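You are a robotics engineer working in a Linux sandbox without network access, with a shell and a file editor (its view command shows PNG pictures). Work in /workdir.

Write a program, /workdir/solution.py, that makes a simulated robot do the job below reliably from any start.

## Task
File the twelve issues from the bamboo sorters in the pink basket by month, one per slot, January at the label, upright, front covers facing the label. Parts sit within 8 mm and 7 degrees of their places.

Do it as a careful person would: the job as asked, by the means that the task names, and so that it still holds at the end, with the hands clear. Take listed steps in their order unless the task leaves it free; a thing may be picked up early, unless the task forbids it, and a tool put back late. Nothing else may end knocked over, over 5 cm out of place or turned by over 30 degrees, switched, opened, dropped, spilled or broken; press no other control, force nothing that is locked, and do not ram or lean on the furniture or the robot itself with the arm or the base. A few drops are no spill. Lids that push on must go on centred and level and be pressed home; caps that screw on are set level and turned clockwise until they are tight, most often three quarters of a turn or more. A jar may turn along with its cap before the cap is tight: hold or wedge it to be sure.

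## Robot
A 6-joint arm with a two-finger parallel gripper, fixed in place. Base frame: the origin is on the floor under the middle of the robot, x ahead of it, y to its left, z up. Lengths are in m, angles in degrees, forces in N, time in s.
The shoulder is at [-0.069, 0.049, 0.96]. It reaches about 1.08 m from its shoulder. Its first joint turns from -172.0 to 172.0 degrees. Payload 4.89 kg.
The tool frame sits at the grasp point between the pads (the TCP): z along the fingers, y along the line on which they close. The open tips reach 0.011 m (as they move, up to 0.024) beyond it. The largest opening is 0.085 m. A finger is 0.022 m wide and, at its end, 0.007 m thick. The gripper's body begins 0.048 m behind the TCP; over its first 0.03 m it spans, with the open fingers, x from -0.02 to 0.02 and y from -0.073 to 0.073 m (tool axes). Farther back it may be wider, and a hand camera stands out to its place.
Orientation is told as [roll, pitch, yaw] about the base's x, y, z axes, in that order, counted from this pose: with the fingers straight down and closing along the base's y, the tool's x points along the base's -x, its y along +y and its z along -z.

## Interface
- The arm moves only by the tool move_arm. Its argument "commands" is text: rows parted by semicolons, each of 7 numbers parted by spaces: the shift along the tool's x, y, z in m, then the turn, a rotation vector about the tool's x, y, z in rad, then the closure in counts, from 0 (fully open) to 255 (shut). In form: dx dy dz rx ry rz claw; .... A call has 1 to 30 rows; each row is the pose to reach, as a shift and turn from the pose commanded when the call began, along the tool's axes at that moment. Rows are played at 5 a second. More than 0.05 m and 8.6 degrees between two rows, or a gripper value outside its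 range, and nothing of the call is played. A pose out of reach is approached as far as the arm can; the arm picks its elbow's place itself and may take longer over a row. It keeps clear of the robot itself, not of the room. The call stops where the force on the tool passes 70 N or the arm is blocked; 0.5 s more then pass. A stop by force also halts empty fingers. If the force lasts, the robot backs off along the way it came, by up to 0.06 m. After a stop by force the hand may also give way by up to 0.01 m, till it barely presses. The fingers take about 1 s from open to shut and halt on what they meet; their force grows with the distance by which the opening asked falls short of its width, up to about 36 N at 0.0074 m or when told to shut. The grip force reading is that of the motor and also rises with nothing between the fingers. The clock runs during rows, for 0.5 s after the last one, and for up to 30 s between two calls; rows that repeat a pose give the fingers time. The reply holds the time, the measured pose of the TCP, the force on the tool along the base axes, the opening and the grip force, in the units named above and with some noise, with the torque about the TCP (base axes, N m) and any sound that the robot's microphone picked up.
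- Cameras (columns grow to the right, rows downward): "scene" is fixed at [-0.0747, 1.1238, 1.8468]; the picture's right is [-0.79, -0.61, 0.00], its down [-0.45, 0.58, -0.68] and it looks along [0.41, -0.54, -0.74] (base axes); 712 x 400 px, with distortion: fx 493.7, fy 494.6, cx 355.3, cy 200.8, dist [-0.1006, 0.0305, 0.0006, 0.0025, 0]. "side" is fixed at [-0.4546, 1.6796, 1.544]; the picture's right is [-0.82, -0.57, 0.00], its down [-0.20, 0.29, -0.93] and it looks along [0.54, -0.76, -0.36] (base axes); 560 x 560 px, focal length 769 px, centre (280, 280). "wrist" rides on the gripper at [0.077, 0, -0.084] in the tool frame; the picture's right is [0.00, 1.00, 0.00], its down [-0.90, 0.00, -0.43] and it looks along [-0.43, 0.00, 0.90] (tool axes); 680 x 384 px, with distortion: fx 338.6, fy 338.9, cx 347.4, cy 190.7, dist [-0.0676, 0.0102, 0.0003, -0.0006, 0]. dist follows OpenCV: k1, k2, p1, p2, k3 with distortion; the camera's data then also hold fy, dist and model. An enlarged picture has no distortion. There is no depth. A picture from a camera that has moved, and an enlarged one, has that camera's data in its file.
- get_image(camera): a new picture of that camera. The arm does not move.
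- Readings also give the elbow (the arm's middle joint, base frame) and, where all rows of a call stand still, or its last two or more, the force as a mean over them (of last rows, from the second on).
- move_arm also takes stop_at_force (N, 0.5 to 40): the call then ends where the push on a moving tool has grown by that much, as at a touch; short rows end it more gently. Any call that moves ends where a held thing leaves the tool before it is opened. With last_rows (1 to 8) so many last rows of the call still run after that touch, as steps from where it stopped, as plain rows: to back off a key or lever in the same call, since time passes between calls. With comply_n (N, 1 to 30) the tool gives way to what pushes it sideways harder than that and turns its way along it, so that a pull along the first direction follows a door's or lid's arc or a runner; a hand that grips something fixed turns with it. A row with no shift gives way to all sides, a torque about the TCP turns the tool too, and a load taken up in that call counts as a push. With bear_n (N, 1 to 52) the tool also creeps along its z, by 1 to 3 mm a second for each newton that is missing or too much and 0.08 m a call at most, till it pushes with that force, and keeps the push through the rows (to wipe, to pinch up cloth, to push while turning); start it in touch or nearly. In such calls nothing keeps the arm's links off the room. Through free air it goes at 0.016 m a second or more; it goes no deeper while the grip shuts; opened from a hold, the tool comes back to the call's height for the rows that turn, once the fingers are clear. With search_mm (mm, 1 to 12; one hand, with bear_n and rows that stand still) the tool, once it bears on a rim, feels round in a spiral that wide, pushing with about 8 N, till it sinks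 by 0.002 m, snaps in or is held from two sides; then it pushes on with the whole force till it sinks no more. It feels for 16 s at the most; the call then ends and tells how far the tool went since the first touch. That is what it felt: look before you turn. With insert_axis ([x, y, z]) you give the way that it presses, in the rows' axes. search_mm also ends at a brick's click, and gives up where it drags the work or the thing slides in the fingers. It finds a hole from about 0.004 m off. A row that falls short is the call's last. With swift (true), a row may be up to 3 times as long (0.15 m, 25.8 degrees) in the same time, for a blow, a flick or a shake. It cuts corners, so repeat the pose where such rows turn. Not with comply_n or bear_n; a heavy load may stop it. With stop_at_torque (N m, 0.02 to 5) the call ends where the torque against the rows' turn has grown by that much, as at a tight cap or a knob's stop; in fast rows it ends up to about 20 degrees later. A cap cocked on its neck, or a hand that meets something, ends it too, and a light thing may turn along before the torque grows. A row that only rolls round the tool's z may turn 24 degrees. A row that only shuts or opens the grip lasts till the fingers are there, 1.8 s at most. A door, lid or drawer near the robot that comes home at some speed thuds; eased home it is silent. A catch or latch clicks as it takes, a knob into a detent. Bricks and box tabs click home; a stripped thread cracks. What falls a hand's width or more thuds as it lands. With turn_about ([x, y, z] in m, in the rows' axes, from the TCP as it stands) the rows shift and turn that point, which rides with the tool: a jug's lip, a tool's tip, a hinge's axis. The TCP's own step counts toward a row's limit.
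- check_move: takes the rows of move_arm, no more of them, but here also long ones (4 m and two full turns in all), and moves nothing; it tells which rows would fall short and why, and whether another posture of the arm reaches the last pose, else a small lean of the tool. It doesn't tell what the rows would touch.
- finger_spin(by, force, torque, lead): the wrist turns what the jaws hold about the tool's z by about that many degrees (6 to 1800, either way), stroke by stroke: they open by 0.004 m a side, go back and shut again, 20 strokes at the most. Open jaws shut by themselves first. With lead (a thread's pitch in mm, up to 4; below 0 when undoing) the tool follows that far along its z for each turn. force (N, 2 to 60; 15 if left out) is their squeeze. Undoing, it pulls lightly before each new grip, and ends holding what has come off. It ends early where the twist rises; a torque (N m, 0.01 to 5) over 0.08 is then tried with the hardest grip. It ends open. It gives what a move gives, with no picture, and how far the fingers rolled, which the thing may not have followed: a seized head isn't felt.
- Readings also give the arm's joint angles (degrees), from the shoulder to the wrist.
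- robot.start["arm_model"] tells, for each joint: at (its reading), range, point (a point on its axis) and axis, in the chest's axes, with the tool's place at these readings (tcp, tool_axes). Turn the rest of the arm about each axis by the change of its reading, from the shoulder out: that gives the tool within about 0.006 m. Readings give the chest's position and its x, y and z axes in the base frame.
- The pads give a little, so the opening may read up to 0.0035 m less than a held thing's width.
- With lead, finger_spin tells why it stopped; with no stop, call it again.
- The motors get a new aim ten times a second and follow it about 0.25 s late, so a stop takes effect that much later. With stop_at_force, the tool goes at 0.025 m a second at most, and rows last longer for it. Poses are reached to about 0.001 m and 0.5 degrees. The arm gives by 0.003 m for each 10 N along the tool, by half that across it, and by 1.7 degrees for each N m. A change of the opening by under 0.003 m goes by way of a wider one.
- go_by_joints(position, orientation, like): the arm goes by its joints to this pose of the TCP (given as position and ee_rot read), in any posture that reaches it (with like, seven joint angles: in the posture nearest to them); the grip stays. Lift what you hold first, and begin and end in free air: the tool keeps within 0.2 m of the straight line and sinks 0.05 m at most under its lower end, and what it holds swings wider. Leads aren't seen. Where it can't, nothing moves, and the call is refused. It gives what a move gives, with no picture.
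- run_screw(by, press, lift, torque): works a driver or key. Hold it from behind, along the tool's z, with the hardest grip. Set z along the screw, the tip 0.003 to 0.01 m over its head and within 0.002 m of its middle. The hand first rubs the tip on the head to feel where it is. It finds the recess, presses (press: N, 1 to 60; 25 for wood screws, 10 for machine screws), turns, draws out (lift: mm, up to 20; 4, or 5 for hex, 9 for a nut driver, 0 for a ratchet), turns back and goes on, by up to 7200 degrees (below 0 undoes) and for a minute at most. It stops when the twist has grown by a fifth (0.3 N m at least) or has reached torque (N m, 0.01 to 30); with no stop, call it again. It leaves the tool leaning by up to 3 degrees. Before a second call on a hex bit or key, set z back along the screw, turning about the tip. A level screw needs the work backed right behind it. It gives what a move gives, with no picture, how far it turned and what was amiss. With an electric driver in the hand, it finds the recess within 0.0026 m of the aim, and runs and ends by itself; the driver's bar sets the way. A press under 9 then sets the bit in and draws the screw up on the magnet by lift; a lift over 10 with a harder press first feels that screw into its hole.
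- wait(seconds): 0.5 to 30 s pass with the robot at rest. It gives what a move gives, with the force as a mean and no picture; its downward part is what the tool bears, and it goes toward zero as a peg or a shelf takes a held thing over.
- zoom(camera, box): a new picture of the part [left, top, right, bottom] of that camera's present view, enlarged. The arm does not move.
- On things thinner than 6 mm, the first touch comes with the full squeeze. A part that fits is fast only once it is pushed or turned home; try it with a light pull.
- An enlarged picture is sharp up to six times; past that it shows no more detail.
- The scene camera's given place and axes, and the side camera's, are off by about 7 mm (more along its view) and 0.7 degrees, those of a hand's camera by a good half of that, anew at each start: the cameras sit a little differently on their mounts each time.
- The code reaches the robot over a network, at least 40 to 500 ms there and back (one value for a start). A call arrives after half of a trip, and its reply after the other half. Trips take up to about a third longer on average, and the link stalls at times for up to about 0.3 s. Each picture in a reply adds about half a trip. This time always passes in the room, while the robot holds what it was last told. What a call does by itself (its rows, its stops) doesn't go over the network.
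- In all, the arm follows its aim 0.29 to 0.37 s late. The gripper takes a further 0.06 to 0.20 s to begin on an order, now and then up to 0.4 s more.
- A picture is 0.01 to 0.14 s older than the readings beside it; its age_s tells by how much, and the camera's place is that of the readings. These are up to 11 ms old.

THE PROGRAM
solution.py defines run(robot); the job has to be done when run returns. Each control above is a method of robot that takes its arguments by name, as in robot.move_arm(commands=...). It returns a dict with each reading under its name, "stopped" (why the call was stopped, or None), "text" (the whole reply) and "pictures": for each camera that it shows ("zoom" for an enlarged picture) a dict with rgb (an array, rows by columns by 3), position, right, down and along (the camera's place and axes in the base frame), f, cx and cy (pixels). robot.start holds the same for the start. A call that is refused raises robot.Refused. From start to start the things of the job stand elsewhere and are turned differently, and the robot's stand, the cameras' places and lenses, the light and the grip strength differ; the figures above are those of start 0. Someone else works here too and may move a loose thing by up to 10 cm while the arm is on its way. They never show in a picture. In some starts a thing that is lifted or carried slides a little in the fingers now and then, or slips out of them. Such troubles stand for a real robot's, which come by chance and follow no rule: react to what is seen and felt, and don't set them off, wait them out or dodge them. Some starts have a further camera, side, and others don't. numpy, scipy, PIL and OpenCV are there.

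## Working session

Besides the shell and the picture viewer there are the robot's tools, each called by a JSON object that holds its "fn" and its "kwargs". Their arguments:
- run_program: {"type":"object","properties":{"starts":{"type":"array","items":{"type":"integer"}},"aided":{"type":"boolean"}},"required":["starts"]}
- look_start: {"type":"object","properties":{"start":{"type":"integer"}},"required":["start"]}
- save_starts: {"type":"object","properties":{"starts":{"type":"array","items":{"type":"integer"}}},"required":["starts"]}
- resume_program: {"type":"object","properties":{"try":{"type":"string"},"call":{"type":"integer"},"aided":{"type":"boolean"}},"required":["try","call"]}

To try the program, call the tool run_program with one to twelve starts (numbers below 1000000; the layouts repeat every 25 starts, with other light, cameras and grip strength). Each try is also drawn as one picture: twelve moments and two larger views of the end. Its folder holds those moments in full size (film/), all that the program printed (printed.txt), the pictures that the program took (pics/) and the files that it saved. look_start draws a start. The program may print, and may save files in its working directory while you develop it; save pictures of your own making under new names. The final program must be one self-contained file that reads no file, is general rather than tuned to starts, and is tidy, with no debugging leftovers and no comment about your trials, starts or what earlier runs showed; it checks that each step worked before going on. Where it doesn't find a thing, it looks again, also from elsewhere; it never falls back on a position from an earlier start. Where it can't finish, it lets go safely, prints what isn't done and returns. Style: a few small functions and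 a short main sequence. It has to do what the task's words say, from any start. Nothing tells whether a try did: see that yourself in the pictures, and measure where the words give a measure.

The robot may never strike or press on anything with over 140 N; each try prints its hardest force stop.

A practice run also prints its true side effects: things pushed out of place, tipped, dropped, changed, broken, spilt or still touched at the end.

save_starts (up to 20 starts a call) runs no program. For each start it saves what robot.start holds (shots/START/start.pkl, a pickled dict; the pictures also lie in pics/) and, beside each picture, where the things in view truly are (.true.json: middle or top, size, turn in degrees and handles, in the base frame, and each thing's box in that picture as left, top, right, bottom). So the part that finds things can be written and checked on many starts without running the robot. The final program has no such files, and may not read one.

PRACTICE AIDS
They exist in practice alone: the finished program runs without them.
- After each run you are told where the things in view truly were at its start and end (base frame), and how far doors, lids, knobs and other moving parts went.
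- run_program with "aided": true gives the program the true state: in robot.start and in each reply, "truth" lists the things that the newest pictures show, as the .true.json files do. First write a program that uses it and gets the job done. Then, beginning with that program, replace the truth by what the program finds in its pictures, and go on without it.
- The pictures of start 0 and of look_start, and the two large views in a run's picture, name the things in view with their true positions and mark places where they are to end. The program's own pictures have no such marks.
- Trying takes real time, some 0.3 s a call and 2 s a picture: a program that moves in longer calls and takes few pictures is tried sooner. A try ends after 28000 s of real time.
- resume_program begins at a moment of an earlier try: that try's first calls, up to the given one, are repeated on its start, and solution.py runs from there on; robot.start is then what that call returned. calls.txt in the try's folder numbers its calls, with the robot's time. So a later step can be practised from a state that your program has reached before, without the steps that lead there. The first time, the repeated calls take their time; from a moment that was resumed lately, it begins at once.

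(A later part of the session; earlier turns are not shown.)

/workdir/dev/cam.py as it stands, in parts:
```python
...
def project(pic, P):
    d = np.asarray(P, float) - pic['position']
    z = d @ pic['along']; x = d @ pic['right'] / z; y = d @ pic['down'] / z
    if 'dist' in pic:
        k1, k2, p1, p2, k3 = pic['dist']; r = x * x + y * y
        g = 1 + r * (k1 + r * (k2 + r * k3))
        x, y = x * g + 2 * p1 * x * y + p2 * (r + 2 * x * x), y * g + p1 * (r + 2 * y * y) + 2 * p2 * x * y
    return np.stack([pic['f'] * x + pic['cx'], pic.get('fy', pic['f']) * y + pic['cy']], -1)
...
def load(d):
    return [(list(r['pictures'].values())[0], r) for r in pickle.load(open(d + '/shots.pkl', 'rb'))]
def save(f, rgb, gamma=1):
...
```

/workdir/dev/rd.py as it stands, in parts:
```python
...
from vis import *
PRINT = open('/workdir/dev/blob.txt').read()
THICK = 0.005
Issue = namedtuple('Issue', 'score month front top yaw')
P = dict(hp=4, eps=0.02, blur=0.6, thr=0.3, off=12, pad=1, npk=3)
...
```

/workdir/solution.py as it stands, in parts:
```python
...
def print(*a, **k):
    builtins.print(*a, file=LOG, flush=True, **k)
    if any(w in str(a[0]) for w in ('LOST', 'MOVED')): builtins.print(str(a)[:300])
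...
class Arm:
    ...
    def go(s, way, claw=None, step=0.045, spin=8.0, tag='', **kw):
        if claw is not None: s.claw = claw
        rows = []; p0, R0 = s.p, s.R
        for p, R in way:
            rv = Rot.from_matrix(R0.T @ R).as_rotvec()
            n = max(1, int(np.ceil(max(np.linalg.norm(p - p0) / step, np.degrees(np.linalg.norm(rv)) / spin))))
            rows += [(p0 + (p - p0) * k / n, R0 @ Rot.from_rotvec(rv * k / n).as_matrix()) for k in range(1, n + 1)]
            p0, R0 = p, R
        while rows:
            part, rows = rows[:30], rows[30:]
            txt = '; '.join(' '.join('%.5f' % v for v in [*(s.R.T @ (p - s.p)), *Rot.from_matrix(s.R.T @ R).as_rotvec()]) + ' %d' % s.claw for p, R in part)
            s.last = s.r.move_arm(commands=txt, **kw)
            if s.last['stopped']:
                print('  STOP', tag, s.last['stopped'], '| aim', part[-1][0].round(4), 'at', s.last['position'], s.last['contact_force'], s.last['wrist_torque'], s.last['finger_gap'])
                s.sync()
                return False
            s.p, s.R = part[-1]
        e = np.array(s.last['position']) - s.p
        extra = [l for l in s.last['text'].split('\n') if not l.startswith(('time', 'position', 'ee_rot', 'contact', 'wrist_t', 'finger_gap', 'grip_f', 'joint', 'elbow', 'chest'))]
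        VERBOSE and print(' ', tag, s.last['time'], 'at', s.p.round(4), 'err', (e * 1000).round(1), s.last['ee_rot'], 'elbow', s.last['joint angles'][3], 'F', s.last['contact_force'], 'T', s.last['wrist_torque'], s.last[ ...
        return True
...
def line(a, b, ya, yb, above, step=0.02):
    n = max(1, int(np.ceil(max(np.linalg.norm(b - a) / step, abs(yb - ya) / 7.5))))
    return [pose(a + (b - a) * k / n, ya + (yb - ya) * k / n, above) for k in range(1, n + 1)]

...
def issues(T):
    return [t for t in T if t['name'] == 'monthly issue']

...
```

View /workdir/view/a.png

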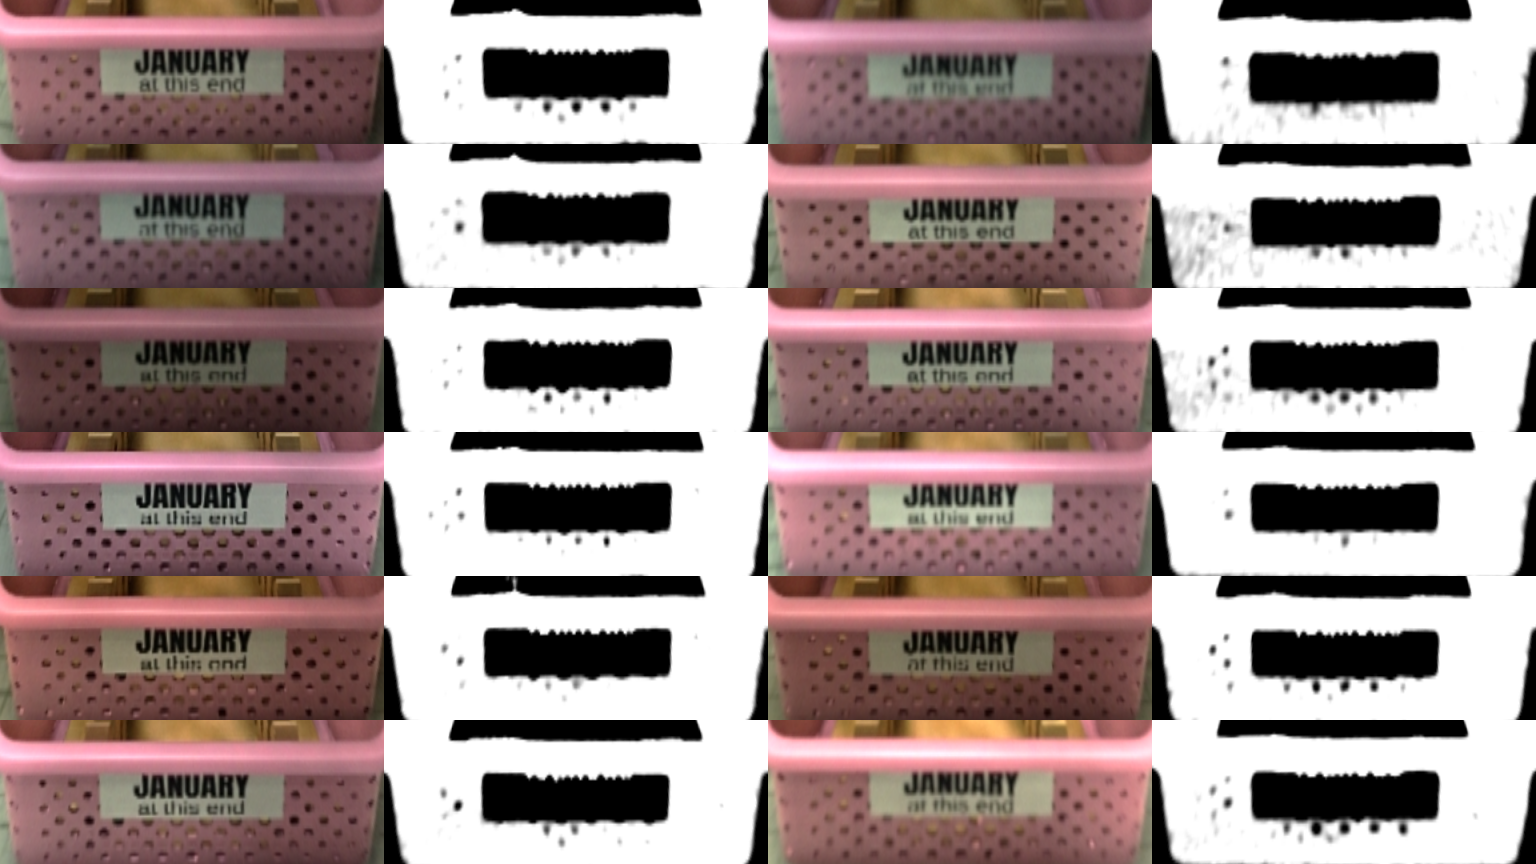

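```bash
cd /workdir; cat > dev/main.py <<'E'
"""File twelve monthly issues from their sorters in the slotted basket, January at the label.

The basket is found by its pink rim, an issue by the month printed under its top edge.
The slots are filled from the far end, so that each issue can be read again where it stands.
"""
import base64
import calendar
import zlib
from collections import namedtuple

import cv2
import numpy as np
from scipy.ndimage import gaussian_filter, gaussian_filter1d, uniform_filter1d
from scipy.optimize import least_squares
from scipy.signal import find_peaks
from scipy.spatial.transform import Rotation

# The robot
UP = np.array([0.0, 0.0, 1.0])
FINGERS_DOWN = np.diag([-1.0, 1.0, -1.0])
ARM_BASE, ARM_LENGTH, UPRIGHT_REACH = np.array([0.06, 0.0, 0.96]), 0.81, 0.865
CAMERA, CAMERA_SLANT = np.array([0.077, 0.0, -0.084]), 25.5
MOUNT_SPREAD = np.array([0.006, 0.006, 0.012, 0.012, 0.012, 0.012])
OPEN, WIDE, AJAR, LOOSE, SHUT = 0, 150, 197, 222, 255

# The things
RIM_Z, RIM_HALF, RIM_CORNER = 0.818, np.array([0.1355, 0.1565]), 0.03
SLOT_PITCH, TEETH_Z, BASKET_FLOOR_Z, SORTER_FLOOR_Z = 0.021, 0.804, 0.729, 0.732
HEIGHT, THICKNESS = 0.275, 0.005
GRIP_HEIGHT = HEIGHT - 0.004
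CLEAR_Z = 1.055

# The top bands of the twelve front and twelve back covers, one bit for each 0.5 x 1 mm
COVER_BANDS = (
@BLOB@
)

Issue = namedtuple('Issue', 'score month front top yaw')


class Trouble(Exception):
    """The job cannot go on."""


# ---------------------------------------------------------------- geometry

def heading(yaw):
    return np.array([np.cos(np.radians(yaw)), np.sin(np.radians(yaw)), 0.0])


def turn(axis, degrees):
    return Rotation.from_rotvec(np.radians(degrees) * np.asarray(axis)).as_matrix()


def unit(vectors):
    return vectors / np.linalg.norm(vectors, axis=-1, keepdims=True)


def at(point, z):
    return np.array([point[0], point[1], z])


def radius(point):
    return np.linalg.norm((point - ARM_BASE)[:2])


def stretch(place, axes):
    """Distance from shoulder to wrist that this pose of the tool needs."""
    wrist = place - 0.242 * axes[:, 2] - ARM_BASE
    side = heading(90 + np.degrees(np.arctan2(wrist[1], wrist[0]) - np.arcsin(0.134 / max(np.hypot(*wrist[:2]), 0.134))))
    return np.linalg.norm(wrist - 0.134 * side - 0.1 * unit(np.cross(axes[:, 2], side)))


def within_reach(pivot, offset, axes):
    """The pose at pivot + offset, leant towards the robot about the pivot as far as reach demands."""
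    hinge = unit(np.cross(pivot - ARM_BASE, UP))
    for degrees in np.arange(0, 40, 0.2):
        lean = turn(hinge, degrees)
        if stretch(pivot + lean @ offset, lean @ axes) < ARM_LENGTH:
            break
    return pivot + lean @ offset, lean @ axes


def upright(point, yaw, height=0.0, tip=0.0):
    """The pose at a height over the point, fingers down, tipped by some degrees across the grip."""
    tipped = turn(heading(yaw), -tip)
    return within_reach(point, tipped @ UP * height, tipped @ turn(UP, yaw) @ FINGERS_DOWN)


class Basket:
    """The middle of the rim, with the directions along a slot and away from the robot."""

    def __init__(self, x, y, yaw):
        self.middle, self.yaw = np.array([x, y, RIM_Z]), yaw
        self.along, self.away = heading(yaw), heading(yaw + 90)

    def slot(self, number):
        """The middle of a slot's floor, counted from the robot's end."""
        return at(self.middle + (number - 6.5) * SLOT_PITCH * self.away, BASKET_FLOOR_Z)

    def nearest_slot(self, point):
        return round((point - self.middle) @ self.away / SLOT_PITCH + 6.5)

    def holds(self, point):
        return np.all(np.abs(np.array([self.along, self.away]) @ (point - self.middle)) < RIM_HALF)


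# ---------------------------------------------------------------- arm and camera

class View:
    """A picture, with the shift and turn by which its camera sits off its given place."""

    def __init__(self, picture, mount=np.zeros(6)):
        self.picture, self.mount, self.eye = picture, mount, np.array(picture['position'])
        red, green, blue = np.moveaxis(picture['rgb'].astype(np.float32), 2, 0)
        self.grey = np.sqrt(green + blue)
        self.chroma = red + blue - 2 * green
        share = cv2.blur(self.chroma, (3, 3)) / cv2.blur(red + green + blue + 20, (3, 3))
        self.pink = np.clip((share - 0.04) / 0.06, 0, 1)

    def project(self, points):
        picture = self.picture
        axes = Rotation.from_rotvec(self.mount[3:]).as_matrix() @ [picture[key] for key in ('right', 'down', 'along')]
        local = (points - self.eye) @ axes.T + self.mount[:3]
        x, y = (np.clip(local[..., k] / np.maximum(local[..., 2], 1e-3), -1.6, 1.6) for k in (0, 1))
        k1, k2, p1, p2, k3 = picture.get('dist', np.zeros(5))
        r = x * x + y * y
        gain = 1 + r * (k1 + r * (k2 + r * k3))
        column = picture['f'] * (x * gain + 2 * p1 * x * y + p2 * (r + 2 * x * x))
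        row = picture.get('fy', picture['f']) * (y * gain + 2 * p2 * x * y + p1 * (r + 2 * y * y))
        return np.stack([column + picture['cx'], row + picture['cy']], -1)

    def sample(self, image, points):
        pixels = self.project(points).astype(np.float32).reshape(-1, points.shape[-2], 2)
        return cv2.remap(image, pixels, None, cv2.INTER_LINEAR, borderMode=cv2.BORDER_REPLICATE).reshape(points.shape[:-1])


class Arm:
    """Moves in the base frame. Each move tells whether it ran to its end."""

    def __init__(self, robot):
        self.robot, self.claw, self.mount = robot, OPEN, np.zeros(6)
        self.reply = robot.start
        self.take_readings()

    def take_readings(self):
        self.place = np.array(self.reply['position'])
        self.axes = Rotation.from_euler('xyz', self.reply['ee_rot'], degrees=True).as_matrix() @ FINGERS_DOWN

    def yaw(self):
        _, _, z, w = Rotation.from_matrix(self.axes @ FINGERS_DOWN).as_quat()
        return np.degrees(2 * np.arctan(z / w))

    def foot(self, height=GRIP_HEIGHT):
        return self.place + height * self.axes[:, 2]

    def grips(self, thickness):
        return self.claw == SHUT and abs(self.reply['finger_gap'] - thickness) < 0.003

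    def row(self, place, axes):
        step = [*self.axes.T @ (place - self.place), *Rotation.from_matrix(self.axes.T @ axes).as_rotvec()]
        return ' '.join('%.5f' % value for value in step) + ' %d' % self.claw

    def play(self, poses, **options):
        rows = []
        for (start, start_axes), (end, end_axes) in zip([(self.place, self.axes)] + poses, poses):
            spin = Rotation.from_matrix(start_axes.T @ end_axes).as_rotvec(degrees=True)
            count = int(max(np.linalg.norm(end - start) / 0.04, np.linalg.norm(spin) / 8)) + 1
            rows += [(start + k / count * (end - start), start_axes @ turn(spin, k / count)) for k in range(1, count + 1)]
        for first in range(0, len(rows), 30):
            part = rows[first:first + 30]
            self.reply = self.robot.move_arm(commands='; '.join(self.row(*pose) for pose in part), **options)
            if self.reply['stopped']:
                self.take_readings()
                return False
            self.place, self.axes = part[-1]
        return True

    def glide(self, point, yaw, height=0.0, tip=0.0, step=0.02, **options):
        """Take the point at that height under the fingers along a straight line."""
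        start, start_yaw = self.foot(height), self.yaw()
        count = int(max(np.linalg.norm(point - start) / step, abs(yaw - start_yaw) / 7.5)) + 1
        return self.play([upright(start + share * (point - start), start_yaw + share * (yaw - start_yaw), height, tip)
                          for share in np.arange(1, count + 1) / count], **options)

    def set_claw(self, claw):
        self.claw = claw
        return self.play([(self.place, self.axes)])

    def let_go(self, claw=LOOSE):
        """Open just enough and come straight up, clear of all issues."""
        if self.claw == SHUT:
            self.set_claw(claw)
        if self.place[2] < CLEAR_Z - 0.005:
            self.glide(at(self.place, CLEAR_Z), self.yaw())

    def travel(self, pose, claw):
        self.let_go()
        self.claw = claw
        return self.play([pose])

    def picture(self, camera='wrist'):
        self.play([(self.place, self.axes)])
        self.take_readings()
        return View(self.robot.get_image(camera=camera)['pictures'][camera], self.mount * (camera == 'wrist'))

    def look(self, aim, bearing, back, up):
        """A picture of the aim along that bearing, from so far back and up."""
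        axes = turn(UP, bearing) @ FINGERS_DOWN @ turn([0, 1, 0], CAMERA_SLANT - np.degrees(np.arctan2(back, up)))
        self.travel(within_reach(aim, up * UP - back * heading(bearing) - axes @ CAMERA, axes), OPEN)
        return self.picture()


# ---------------------------------------------------------------- finding the basket

def rim_outline(basket):
    """Points on the rim's outer edge and their outward directions."""
    flat = RIM_HALF - RIM_CORNER
    marks = []
    for quarter, corner in enumerate(flat * [(1, 1), (-1, 1), (-1, -1), (1, -1)]):
        onward, outward = heading(90 * quarter + 180)[:2], heading(90 * quarter + 90)[:2]
        marks += [(corner, heading(90 * quarter + angle)[:2]) for angle in range(0, 90, 15)]
        marks += [(corner + step * onward, outward) for step in np.arange(0, 2 * abs(flat @ onward), 0.007)]
    inner, outward = np.swapaxes(marks, 0, 1) @ [basket.along, basket.away]
    return basket.middle + inner + RIM_CORNER * outward, outward


def rim_marks(view, basket, reach):
    """Which outline points have an edge of pink within reach, its pixels and its normals."""
    points, outward = rim_outline(basket)
    onward = np.cross(UP, outward)
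    offsets = np.arange(-reach - 0.004, reach + 0.004, 0.0005)
    grid = points[:, None] + offsets[:, None] * outward[:, None] + np.reshape([-0.002, 0, 0.002], (3, 1, 1, 1)) * onward[:, None]
    chroma, pink = view.sample(view.chroma, grid).mean(0), view.sample(view.pink, grid).mean(0)
    fall = -gaussian_filter1d(chroma, 2, order=1)[:, 8:-8] * (pink[:, :-16] - pink[:, 16:] > 0.5)
    pixels = view.project(points + offsets[8 + np.argmax(fall, 1), None] * outward)
    normals = unit(view.project(points + 0.001 * onward) - view.project(points)) @ [[0, 1], [-1, 0]]
    in_picture = np.all((pixels > 5) & (pixels < np.array(view.pink.shape[::-1]) - 6), 1)
    rays = points - view.eye
    wall_hidden = (rays * outward).sum(1) > 0.15 * rays[:, 2]
    good = in_picture & wall_hidden & (fall.max(1) > 0)
    return good, pixels[good], normals[good]


def fit_basket(views, guess, calibrate=False):
    """Fit the rim, and if asked the camera's mount. Returns how many marks agree, and the basket."""
    def errors(values):
        points = rim_outline(Basket(*values[:3]))[0]
        misses = [(values - start) / spread]
        for view, (good, pixels, normals) in zip(views, marks):
            view.mount = values[3:] if calibrate else view.mount
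            misses.append(((view.project(points[good]) - pixels) * normals).sum(1))
        return np.concatenate(misses)

    count = 9 if calibrate else 3
    values = start = np.r_[guess.middle[:2], guess.yaw, np.zeros(6)][:count]
    spread = np.r_[0.03, 0.03, 10, MOUNT_SPREAD][:count]
    for reach in (0.014, 0.006, 0.003):
        marks = [rim_marks(view, Basket(*values[:3]), reach) for view in views]
        values = least_squares(errors, values, loss='cauchy', f_scale=0.7, x_scale=spread).x
    return (np.abs(errors(values)[count:]) < 1).sum(), Basket(*values[:3])


def spot_basket(view, near, span, yaws):
    """Where a rim that is pink inside and not outside fits the picture best, to about a centimetre."""
    step, half = 0.004, 44
    cells = np.abs(np.stack(np.meshgrid(*[np.arange(-half, half + 1) * step] * 2), -1))
    beyond = np.linalg.norm(np.maximum(cells - RIM_HALF + RIM_CORNER, 0), axis=-1) - RIM_CORNER
    ring = (-np.sign(beyond) * (np.abs(beyond) < 0.012)).astype(np.float32)
    ticks = np.arange(-span - half * step, span + half * step, step)
    fits = []
    for yaw in yaws:
        grid = at(near, RIM_Z) + ticks[:, None] * heading(yaw) + ticks[:, None, None] * heading(yaw + 90)
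        _, score, _, (column, row) = cv2.minMaxLoc(cv2.matchTemplate(view.sample(view.pink, grid), ring, cv2.TM_CCORR))
        fits.append((score, *grid[row + half, column + half, :2], yaw))
    _, x, y, yaw = max(fits)
    square = np.degrees(np.arctan2(y, x)) - 90
    return Basket(x, y, square + (yaw - square + 90) % 180 - 90)


def spot_again(view, basket):
    return spot_basket(view, basket.middle, 0.13, basket.yaw + np.arange(-30, 31, 2))


def overviews(arm):
    yield arm.picture('scene')
    for bearing in (45, 0, 90):
        yield arm.look(at(ARM_BASE + 0.75 * heading(bearing), RIM_Z), bearing, 0.25, 0.55)
        yield arm.picture('scene')


def find_basket(arm):
    """Find the basket, and calibrate the wrist camera on its rim seen from three sides."""
    for overview in overviews(arm):
        guess = spot_basket(overview, ARM_BASE, 1.0, range(0, 180, 5))
        if not 0.45 < radius(guess.middle) < 0.95:
            continue
        guess = spot_again(arm.look(guess.middle, guess.yaw + 90, 0.15, 0.42), guess)
        views = [arm.look(guess.middle - 0.05 * guess.away + 0.05 * heading(bearing), bearing, 0.13, 0.34)
                 for bearing in guess.yaw + np.array([0, 90, 180])]
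        marks, basket = fit_basket(views, guess, calibrate=True)
        if marks > 180:
            arm.mount = views[0].mount
            return basket
    raise Trouble('the basket was not found')


def label_is_near(arm, basket):
    """Whether the label covers the pink of the end wall that faces the robot."""
    wall = basket.middle - 0.14 * basket.away - 0.047 * UP
    sides, rows = np.arange(-0.09, 0.09, 0.002), np.arange(-0.01, 0.01, 0.002)
    for swing in (0, -20, 20):
        view = arm.look(wall, basket.yaw + 90 + swing, 0.19, 0.29)
        pink = view.sample(view.pink, wall + sides[:, None] * basket.along + rows[:, None, None] * UP).mean(0)
        middle, flanks = pink[np.abs(sides) < 0.035].mean(), pink[np.abs(sides) > 0.065].mean()
        if flanks > 0.4 and abs(middle / flanks - 0.5) > 0.2:
            return middle < flanks / 2
    raise Trouble('the end with the label was not found')


# ---------------------------------------------------------------- reading the issues

def strokes(bands):
    return bands - gaussian_filter1d(bands, 5)


def cover_patterns():
    bits = np.unpackbits(np.frombuffer(zlib.decompress(base64.b85decode(COVER_BANDS)), np.uint8))
    bands = np.pad(bits.reshape(24, 205, 2, 16).mean(2).swapaxes(1, 2), ((0, 0), (1, 1), (0, 0)), 'edge')
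    patterns = strokes(gaussian_filter(bands, (0, 1.0, 0.7)))[:, :, 6:-6]
    return patterns / np.linalg.norm(patterns, axis=(1, 2), keepdims=True)


def edge_yaws(view, aim, yaw):
    """The directions in which the clearest straight edges run near the aim."""
    yaws = yaw + np.arange(-35, 35, 0.5)
    sides, depths = np.arange(-0.11, 0.11, 0.003)[:, None], np.arange(-0.07, 0.07, 0.001)[:, None, None]
    clarity = np.array([np.var(np.diff(view.sample(view.grey, aim + sides * heading(y) + depths * heading(y + 90)).mean(1)))
                        for y in yaws])
    peaks = find_peaks(clarity, distance=8)[0]
    return yaws[peaks[np.argsort(-clarity[peaks])[:3]]]


def match_covers(view, aim, yaw):
    """For each cover, its best match on the upright planes of that yaw whose top is level with the aim."""
    patterns = cover_patterns()
    _, height, width = patterns.shape
    along, across = heading(yaw), heading(yaw + 90)
    drop = view.eye[2] - aim[2]
    depths = np.arange(0.25 * drop, 1.2 * drop, 0.001) + (view.eye - aim) @ across
    sides, rows = np.arange(-256, 256) * 0.001, (np.arange(height) + 0.5) * 0.001
    grid = aim + depths[:, None, None, None] * across - rows[:, None, None] * UP + sides[:, None] * along
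    bands = strokes(view.sample(view.grey, grid))
    spectra = np.einsum('drf,prf->pdf', np.fft.rfft(bands), np.fft.rfft(patterns, len(sides)).conj(), optimize=True)
    contrast = uniform_filter1d((bands ** 2).mean(1), width)[:, width // 2:-(width // 2)] + 0.05 ** 2
    for index, scores in enumerate(np.fft.irfft(spectra)[..., :1 - width] / np.sqrt(contrast * height * width)):
        depth, side = np.unravel_index(np.argmax(scores), scores.shape)
        top = aim + (depths[depth] + THICKNESS / 2) * across + sides[side + width // 2] * along
        yield Issue(scores.max(), index % 12 + 1, index < 12, top, yaw)


def read_issues(view, aim, yaw):
    """The issues that can be read in the picture, by month. Of rival readings the better one stands."""
    found = {}
    matches = [issue for edge in edge_yaws(view, aim, yaw) for issue in match_covers(view, aim, edge)]
    for issue in sorted(matches, key=lambda match: -match.score):
        rivals = [other for other in found.values() if np.linalg.norm(issue.top - other.top) < 0.15
                  and abs((issue.top - other.top) @ heading(other.yaw + 90)) < 0.007]
        if issue.score > 0.6 and issue.month not in found and not rivals:
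            found[issue.month] = issue
    return found


class Desk:
    """What is known of the basket and the issues, kept up to date by looking."""

    def __init__(self, arm):
        self.arm, self.seen, self.drawn = arm, {}, 0.0
        self.basket = find_basket(arm)
        self.label_near = label_is_near(arm, self.basket)

    def slot_number(self, month):
        return month if self.label_near else 13 - month

    def slot(self, month):
        return self.basket.slot(self.slot_number(month))

    def is_filed(self, issue, play=0.0045):
        return (issue.front == self.label_near and abs(issue.yaw - self.basket.yaw) < 5
                and self.basket.nearest_slot(issue.top) == self.slot_number(issue.month)
                and abs((issue.top - self.basket.middle) @ self.basket.along) < play)

    def track_basket(self, view):
        fits = [fit_basket([view], guess) for guess in (self.basket, spot_again(view, self.basket))]
        marks, basket = max(fits, key=lambda fit: fit[0])
        if marks > 30:
            self.basket = basket
        return marks > 30

    def look_at_basket(self):
        if not any(self.track_basket(self.arm.look(self.basket.middle, self.basket.yaw + 90, back, 0.5)) for back in (0.18, 0.1)):
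            raise Trouble('the basket went out of sight')

    def read(self, point, yaw, back, up):
        aim = at(point, HEIGHT + (BASKET_FLOOR_Z if self.basket.holds(point) else SORTER_FLOOR_Z))
        found = read_issues(self.arm.look(aim, yaw + 90, back, up), aim, yaw)
        self.seen.update(found)
        return found

    def read_closely(self, month):
        guess = self.seen.pop(month)
        for back in (0.125, 0.085):
            issue = self.read(guess.top, guess.yaw, back, 0.19).get(month)
            if issue and np.linalg.norm(issue.top - guess.top) < 0.03:
                return issue
            guess = self.seen.pop(month, guess)
        return None

    def find(self, month):
        """Read the issue where it was last seen; failing that, search beside and in the basket."""
        places = [(side, depth) for depth in (-0.06, 0.04, -0.14) for side in (0, -0.3, 0.3)] + [(-0.45, -0.06), (0.45, -0.06)]
        for side, depth in places:
            issue = month in self.seen and self.read_closely(month)
            if issue:
                return issue
            self.read(self.basket.middle + side * self.basket.along + depth * self.basket.away, self.basket.yaw, 0.22, 0.32)
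        return month in self.seen and self.read_closely(month)

    def misplaced(self):
        """The months that a last look along the basket shows out of place."""
        self.look_at_basket()
        return {month for number in (10, 6, 2) for month, issue in self.read(self.basket.slot(number), self.basket.yaw, 0.11, 0.22).items()
                if not self.is_filed(issue, play=0.007)}


# ---------------------------------------------------------------- handling

def draw_basket(arm, desk, wanted):
    """By its near rim, slide the basket till it stands so much nearer than it was found."""
    for _ in range(3):
        if abs(wanted - desk.drawn) < 0.008:
            return
        desk.look_at_basket()
        basket = desk.basket
        rim = basket.middle - (RIM_HALF[1] - 0.006) * basket.away + 0.002 * UP
        if arm.travel(upright(at(rim, CLEAR_Z), basket.yaw), WIDE) and arm.glide(rim, basket.yaw, stop_at_force=6):
            arm.set_claw(SHUT)
            if arm.grips(0.012):
                arm.glide(rim + (desk.drawn - wanted) * basket.away, basket.yaw, step=0.008)
        arm.let_go(WIDE)
        desk.look_at_basket()
        desk.drawn += (basket.middle - desk.basket.middle) @ basket.away


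def bring_in_reach(arm, desk, month):
    """Have the basket nearer for as long as the slots lie beyond the reach of the upright hand."""
    excess = radius(desk.slot(month) + desk.drawn * desk.basket.away) - UPRIGHT_REACH
    draw_basket(arm, desk, max(desk.drawn, excess + 0.012) if excess > 0 else 0.0)


def pick_up(arm, desk, issue):
    """Grip the middle of the top edge, turned so that the cover will face the label, and lift.

    Returns the place and yaw at which the issue stood, or None if it is not in the hand.
    """
    basket = desk.basket
    yaw = issue.yaw + (0 if issue.front == desk.label_near else 180)
    entry = grip = issue.top
    if basket.holds(issue.top):
        lean = (issue.top - basket.slot(basket.nearest_slot(issue.top))) @ basket.away
        entry, grip = issue.top - 0.002 * basket.away, issue.top - (lean + 0.002) * basket.away
    foot = grip - HEIGHT * UP
    lifted = (arm.travel(upright(entry + 0.042 * UP, yaw), AJAR)
              and arm.glide(entry + 0.017 * UP, yaw, stop_at_force=5)
              and arm.glide(foot, yaw, GRIP_HEIGHT, stop_at_force=5)
              and arm.set_claw(SHUT) and arm.grips(THICKNESS)
              and arm.glide(at(foot, CLEAR_Z), yaw, GRIP_HEIGHT))
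    return (foot, yaw) if lifted else None


def lower(arm, floor, yaw, tip=0.0):
    """Feel the held issue down into a slot. If it sticks on the way, lift it again."""
    above = at(floor, CLEAR_Z) + np.radians(tip) * HEIGHT * heading(yaw + 90)
    if arm.glide(above, yaw, GRIP_HEIGHT) and arm.glide(at(floor, TEETH_Z + 0.03), yaw, GRIP_HEIGHT, stop_at_force=6):
        arm.glide(floor, yaw, GRIP_HEIGHT, tip, stop_at_force=8)
    seated = arm.foot()[2] < TEETH_Z - 0.03
    if not seated and arm.grips(THICKNESS):
        arm.glide(at(arm.foot(), CLEAR_Z), yaw, GRIP_HEIGHT)
    return seated


def put_in_slot(arm, desk, month):
    """Go in tipped clear of the issue behind, then leave both leaning away from the next one."""
    for nudge in (0, 0.003, -0.003):
        lookout = at(desk.slot(month) - 0.06 * desk.basket.along, CLEAR_Z)
        if not (arm.grips(THICKNESS) and arm.glide(lookout, desk.basket.yaw, GRIP_HEIGHT) and desk.track_basket(arm.picture())):
            return False
        if lower(arm, desk.slot(month) + nudge * desk.basket.away, desk.basket.yaw, tip=-1.2):
            arm.glide(at(desk.slot(month), arm.foot()[2]), desk.basket.yaw, GRIP_HEIGHT, tip=0.7)
            return True
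    return False


def file_issue(arm, desk, month):
    """Move the issue till it is seen to stand in its slot."""
    for _ in range(7):
        issue = desk.find(month)
        if not issue or desk.is_filed(issue):
            return bool(issue)
        origin = pick_up(arm, desk, issue)
        if origin and not put_in_slot(arm, desk, month) and arm.grips(THICKNESS):
            lower(arm, *origin)
        yaw = desk.basket.yaw if desk.basket.holds(arm.foot()) else issue.yaw
        desk.seen[month] = issue._replace(top=arm.foot() + HEIGHT * UP, yaw=yaw)
        arm.let_go()
    return False


def run(robot):
    arm, left = Arm(robot), set(range(1, 13))
    try:
        desk = Desk(arm)
        for _ in range(3):
            for month in sorted(left, key=desk.slot_number, reverse=True):
                bring_in_reach(arm, desk, month)
                if file_issue(arm, desk, month):
                    left.remove(month)
            draw_basket(arm, desk, 0.0)
            left |= desk.misplaced()
            if not left:
                break
    except (Trouble, robot.Refused) as reason:
        print('Stopped:', reason)
    arm.let_go()
    print('Not filed: ' + ', '.join(calendar.month_name[month] for month in sorted(left)) if left else 'All twelve are filed.')
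E
cat > dev/shim.py <<'E'


# ================= development shim: logs only, the job never uses the truth
import pickle as _pk, time as _tm, traceback as _tb
_LOG = open('log.txt', 'w'); _S = []; _T = {}
_MONTHS = [7, 2, 11, 4, 9, 5, 10, 1, 6, 12, 3, 8]
def _log(*a): print(*a, file=_LOG, flush=True)
class _Robot:
    def __init__(s, r): s.r, s.start, s.Refused, s.n, s.t = r, r.start, r.Refused, 0, 0
    def move_arm(s, **k):
        o = s.r.move_arm(**k); s.n += 1; s.t = o['time']; s.last = o
        if o['stopped']: _log('   STOP', s.n, s.t, _tb.extract_stack()[-4].name, _tb.extract_stack()[-5].name, o['stopped'][:75], o['position'], o['contact_force'], o['finger_gap'])
        x = [l for l in o['text'].split('\n') if 'sound' in l or 'heard' in l or 'thud' in l or 'short' in l]
        if x: _log('   NOTE', s.n, x)
        if np.linalg.norm(o['contact_force']) > 7: _log('   FORCE', s.n, _tb.extract_stack()[-4].name, o['position'], o['contact_force'], o['wrist_torque'])
        return o
    def get_image(s, **k):
        o = s.r.get_image(**k); s.n += 1; o['tag'] = '%d' % s.n; _S.append(o); _T['t'] = o.get('truth', []); return o
def _wrap(owner, name, after):
    f = owner[name] if isinstance(owner, dict) else getattr(owner, name)
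    def g(*a, **k):
        r = f(*a, **k); after(r, *a, **k); return r
    owner.__setitem__(name, g) if isinstance(owner, dict) else setattr(owner, name, g)
def _berr(b):
    t = [t for t in _T['t'] if t['name'] == 'slotted basket']
    if not t: return b.middle.round(4), round(b.yaw, 1)
    e = (b.middle - t[0]['centre']) * 1000
    return 'err u %.1f v %.1f yaw %.1f' % (e @ b.away, e @ b.along, b.yaw - t[0]['yaw'])
def _fit(r, views, guess, calibrate=False):
    _S[-1].setdefault('fits', []).append((r[0], r[1].middle, r[1].yaw))
    if calibrate: _log('calibrated', r[0], _berr(r[1]), (views[0].mount * 1000).round(1))
def _track(r, desk, view):
    _S[-1]['mount'] = desk.arm.mount; _log('   basket', _S[-1]['tag'], [int(f[0]) for f in _S[-1]['fits']], _berr(desk.basket))
def _read(r, desk, point, yaw, back, up):
    _S[-1].update(mount=desk.arm.mount, read=(point, yaw, back, up), basket=(*desk.basket.middle[:2], desk.basket.yaw))
    _log('   read', _S[-1]['tag'], back, ' '.join('%d%s:%.2f' % (m, 'f' if i.front else 'b', i.score) for m, i in r.items()))
def _find(r, desk, month):
    if not r: return _log('MISSING', month)
    b = desk.basket; d = (r.top - desk.slot(month)) * 1000
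    s = 'month %d t%.0f %s %.2f' % (month, desk.arm.robot.t, 'f' if r.front else 'b', r.score)
    if b.holds(r.top): s += ' IN u %.1f v %.1f yaw %.1f %s' % (d @ b.away, d @ b.along, r.yaw - b.yaw, 'ok' if desk.is_filed(r) else 'OFF')
    ts = [t for t in _T['t'] if t['name'] == 'monthly issue']
    if ts:
        t = min(ts, key=lambda t: np.linalg.norm((r.top - t['centre'])[:2])); e = (r.top - t['centre']) * 1000
        s += ' | vs centre u %.1f v %.1f yaw %.1f z %.3f' % (e @ heading(r.yaw + 90), e @ heading(r.yaw), (r.yaw - t['yaw'] + 90) % 180 - 90, t['centre'][2])
    _log(s)
def _pick(r, arm, desk, issue):
    if not r: _log('   PICK FAILED', arm.robot.n, arm.place.round(3), arm.reply['finger_gap'])
def _put(r, arm, desk, month):
    if not r: _log('   PUT FAILED', arm.robot.n, arm.foot().round(3), arm.reply['finger_gap'])
_wrap(globals(), 'fit_basket', _fit); _wrap(Desk, 'track_basket', _track); _wrap(Desk, 'read', _read); _wrap(Desk, 'find', _find)
_wrap(globals(), 'pick_up', _pick); _wrap(globals(), 'put_in_slot', _put)
_wrap(globals(), 'label_is_near', lambda r, *a: _log('label near', r))
_wrap(globals(), 'draw_basket', lambda r, arm, desk, w: (w or abs(desk.drawn) > 1e-9) and _log('   drawn %.4f wanted %.4f' % (desk.drawn, w)))
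_run = run
def run(robot):
    try:
        _run(_Robot(robot))
        T = robot.get_image(camera='scene').get('truth')
        _log('END', T)
    finally:
        _pk.dump(_S, open('shots.pkl', 'wb'))
E
cat > dev/build.py <<'E'
import sys
s=open('/workdir/dev/main.py').read(); b=open('/workdir/dev/blob.txt').read()
s=s.replace('@BLOB@','\n'.join("    '%s'"%b[k:k+110] for k in range(0,len(b),110)))
open('/workdir/dev/sol.py','w').write(s)
for f in sys.argv[1:]: s+=open('/workdir/dev/%s.py'%f).read()
open('/workdir/solution.py','w').write(s)
E
python3 dev/build.py shim
cat > dev/t10.py <<'E'
import sys,glob,time,pickle; sys.path.insert(0,'dev')
from cam import load
from sol import *
np.set_printoptions(precision=1,suppress=True,linewidth=200)
for d in sorted(glob.glob('runs/008*'))[:4]+['runs/009_start7']:
    S=load(d); D={r.get('tag'):p for p,r in S}; st=S[0][1]
    b=[t for t in st['truth'] if t['name']=='slotted basket'][0]; t0=time.time()
    g=spot_basket(View(st['pictures']['scene']),ARM_BASE,1.0,range(0,180,5)); t1=time.time()
    g2=spot_again(View(D['cal1']),g); t2=time.time()
    V=[View(D[k]) for k in ('cal0','cal1','cal2')]
    n,B=fit_basket(V,g2,True); t3=time.time()
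    print(d,*[((x.middle-b['centre'])[:2]*1000,round(float(x.yaw-b['yaw']),1)) for x in (g,g2,B)],n,V[0].mount*1000,np.diff([t0,t1,t2,t3]))
for tag,p in D.items():
    if tag.startswith('read') and 'zoom' not in tag:
        m=int(tag.split()[2]); aim=at(B.slot(m),1.004); t0=time.time()
        F=read_issues(View(p,V[0].mount),aim,B.yaw)
        print(tag,'%.1f'%(time.time()-t0),' '.join('%d%s %.2f (%.1f %.1f %.1f)'%(k,'f' if i.front else 'b',i.score,(i.top-B.slot(k))@B.away*1000,(i.top-B.slot(k))@B.along*1000,i.yaw-B.yaw) for k,i in F.items()))
E
python3 dev/t10.py
```

```text
runs/008_start10 (array([-9.8, -4.5]), -3.0) (array([0.9, 0.1]), 1.0) (array([-1.4,  0.7]), 0.3) 360 [ 1.7 -0.4  6.3 -2.2 -1.9  3.9] [2.8 0.4 0.5]
runs/008_start11 (array([-1.,  1.]), 2.0) (array([-1.2,  3.9]), -0.0) (array([-0.2, -0.1]), -0.2) 314 [ 1.  -4.2  0.7  2.2 -3.3 10.2] [2.1 0.3 0.5]
runs/008_start25 (array([ 22.8, -19.6]), -3.0) (array([1.4, 1.6]), 1.0) (array([ 0.5, -1.6]), 0.0) 360 [-0.3  0.7  9.9  7.5  4.7  1.8] [2.1 0.3 0.4]
runs/008_start26 (array([ 2.2, 21.9]), 3.0) (array([-1.8,  5.1]), -1.0) (array([-0.9, -0.3]), -0.0) 305 [-0.7 -4.  -5.  10.3  3.1  5. ] [2.1 0.4 0.6]
runs/009_start7 (array([ 4.1, 11.3]), -1.0) (array([ 1.7, -0.1]), 1.0) (array([ 1.3, -1.2]), -0.4) 281 [-0.7 -2.1 -2.4  0.8  7.1  0.3] [2.  0.3 0.4]
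read back 12 2.4 12b 0.91 (-6.5 -3.0 0.0)
read front 12 1.7 12f 0.72 (-0.3 -2.0 -0.5)
read back 11 1.7 11b 0.87 (-0.7 -2.0 0.0) 12f 0.75 (3.3 -2.0 0.0)
read front 11 1.5 12f 0.80 (3.8 -1.0 0.0) 11f 0.76 (-1.2 -2.0 0.0)
read back 10 1.9 10b 0.88 (-1.1 -3.0 0.0) 12f 0.79 (3.9 -1.0 0.0) 11f 0.73 (-1.1 -2.0 0.0)
read front 10 2.2 10f 0.74 (5.5 -1.0 0.0) 12f 0.73 (3.5 -1.0 0.0) 11f 0.67 (-0.5 -3.0 0.0)
read back 9 1.8 9b 0.80 (-9.5 -1.0 0.0) 10f 0.76 (5.5 -2.0 0.0) 12f 0.73 (3.5 -2.0 0.0) 11f 0.60 (-0.5 -3.0 0.0)
read front 9 2.5 10f 0.78 (6.0 -1.0 0.0) 9f 0.78 (-8.0 -2.0 0.0) 12f 0.77 (4.0 -1.0 0.0)
read back 8 2.4 8b 0.88 (-9.0 -2.0 0.0) 9f 0.85 (-1.0 -2.0 0.0) 12f 0.76 (4.0 -1.0 0.0) 10f 0.74 (6.0 -1.0 0.0)
read front 8 2.2 8f 0.82 (-7.2 -1.0 0.0) 10f 0.80 (5.8 -1.0 0.0) 12f 0.80 (3.8 -1.0 0.0) 9f 0.77 (-0.2 -2.0 0.0)
read back 7 2.1 7b 0.90 (-7.1 0.0 0.0) 10f 0.80 (5.9 -1.0 0.0) 8f 0.79 (-1.1 -1.0 0.0) 9f 0.77 (-0.1 -1.0 0.0)
read front 7 1.8 8f 0.84 (-1.0 -1.0 0.0) 7f 0.84 (-7.0 0.0 0.0) 9f 0.79 (-0.0 -2.0 0.0) 10f 0.78 (6.0 -1.0 0.0)
read back 6 1.7 6b 0.94 (-8.7 -1.0 0.0) 9f 0.83 (-0.7 -1.0 0.0) 10f 0.82 (6.3 -1.0 0.0) 7f 0.81 (3.3 1.0 0.0) 8f 0.66 (-0.7 -1.0 0.0)
read front 6 2.1 6f 0.83 (-6.5 -1.0 0.0) 7f 0.81 (3.5 -0.0 0.0) 10f 0.81 (6.5 -1.0 0.0) 9f 0.77 (-0.5 -1.0 0.0) 8f 0.70 (-0.5 -1.0 0.0)
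read back 5 1.6 5b 0.88 (-6.9 -1.0 0.0) 6f 0.82 (4.1 -1.0 0.0) 7f 0.79 (4.1 -0.0 0.0) 9f 0.75 (0.1 -1.0 0.0) 8f 0.66 (0.1 -1.0 0.0)
read front 5 1.7 5f 0.85 (-7.2 -1.0 0.0) 6f 0.83 (3.8 -1.0 0.0) 7f 0.80 (3.8 0.0 0.0) 9f 0.75 (-0.2 -1.0 0.0) 8f 0.68 (-0.2 -1.0 0.0)
read back 4 1.6 4b 0.93 (-6.8 -1.0 0.0) 5f 0.83 (-1.8 -1.0 0.0) 6f 0.81 (4.2 -1.0 0.0) 7f 0.77 (3.2 1.0 0.0) 8f 0.61 (0.2 -1.0 0.0)
read front 4 2.6 4f 0.84 (-7.2 -0.0 0.0) 6f 0.83 (3.8 -1.0 0.0) 5f 0.81 (-2.2 -1.0 0.0) 7f 0.77 (3.8 -0.0 0.0) 8f 0.61 (-0.2 -1.0 0.0)
read back 3 2.2 3b 0.81 (-7.2 1.0 0.0) 5f 0.81 (-1.2 -0.0 0.0) 7f 0.81 (3.8 1.0 0.0) 6f 0.80 (3.8 -1.0 0.0) 4f 0.77 (-1.2 -0.0 0.0)
read front 3 2.7 4f 0.85 (-1.4 0.0 0.0) 6f 0.85 (3.6 -1.0 0.0) 3f 0.82 (-7.4 0.0 0.0) 5f 0.81 (-1.4 -1.0 0.0) 7f 0.77 (3.6 1.0 0.0)
read back 2 2.9 6f 0.87 (3.9 -1.0 0.0) 2b 0.85 (-8.1 2.0 0.0) 3f 0.83 (3.9 0.0 0.0) 5f 0.82 (-1.1 -1.0 0.0) 4f 0.71 (-1.1 -0.0 0.0)
read front 2 2.4 6f 0.85 (4.0 -1.0 0.0) 2f 0.82 (-8.0 -0.0 0.0) 5f 0.80 (-2.0 -0.0 0.0) 3f 0.77 (4.0 -0.0 0.0) 4f 0.66 (-1.0 -0.0 0.0)
read back 1 2.2 1b 0.83 (-7.8 0.0 0.0) 2f 0.81 (-1.8 0.0 0.0) 5f 0.81 (-0.8 -0.0 0.0) 3f 0.75 (4.2 1.0 0.0) 4f 0.62 (-0.8 1.0 0.0)
read front 1 2.1 2f 0.84 (-1.6 -0.0 0.0) 1f 0.83 (-8.6 1.0 0.0) 5f 0.80 (-1.6 -0.0 0.0) 3f 0.77 (4.4 -0.0 0.0) 4f 0.60 (-0.6 -0.0 0.0)
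```

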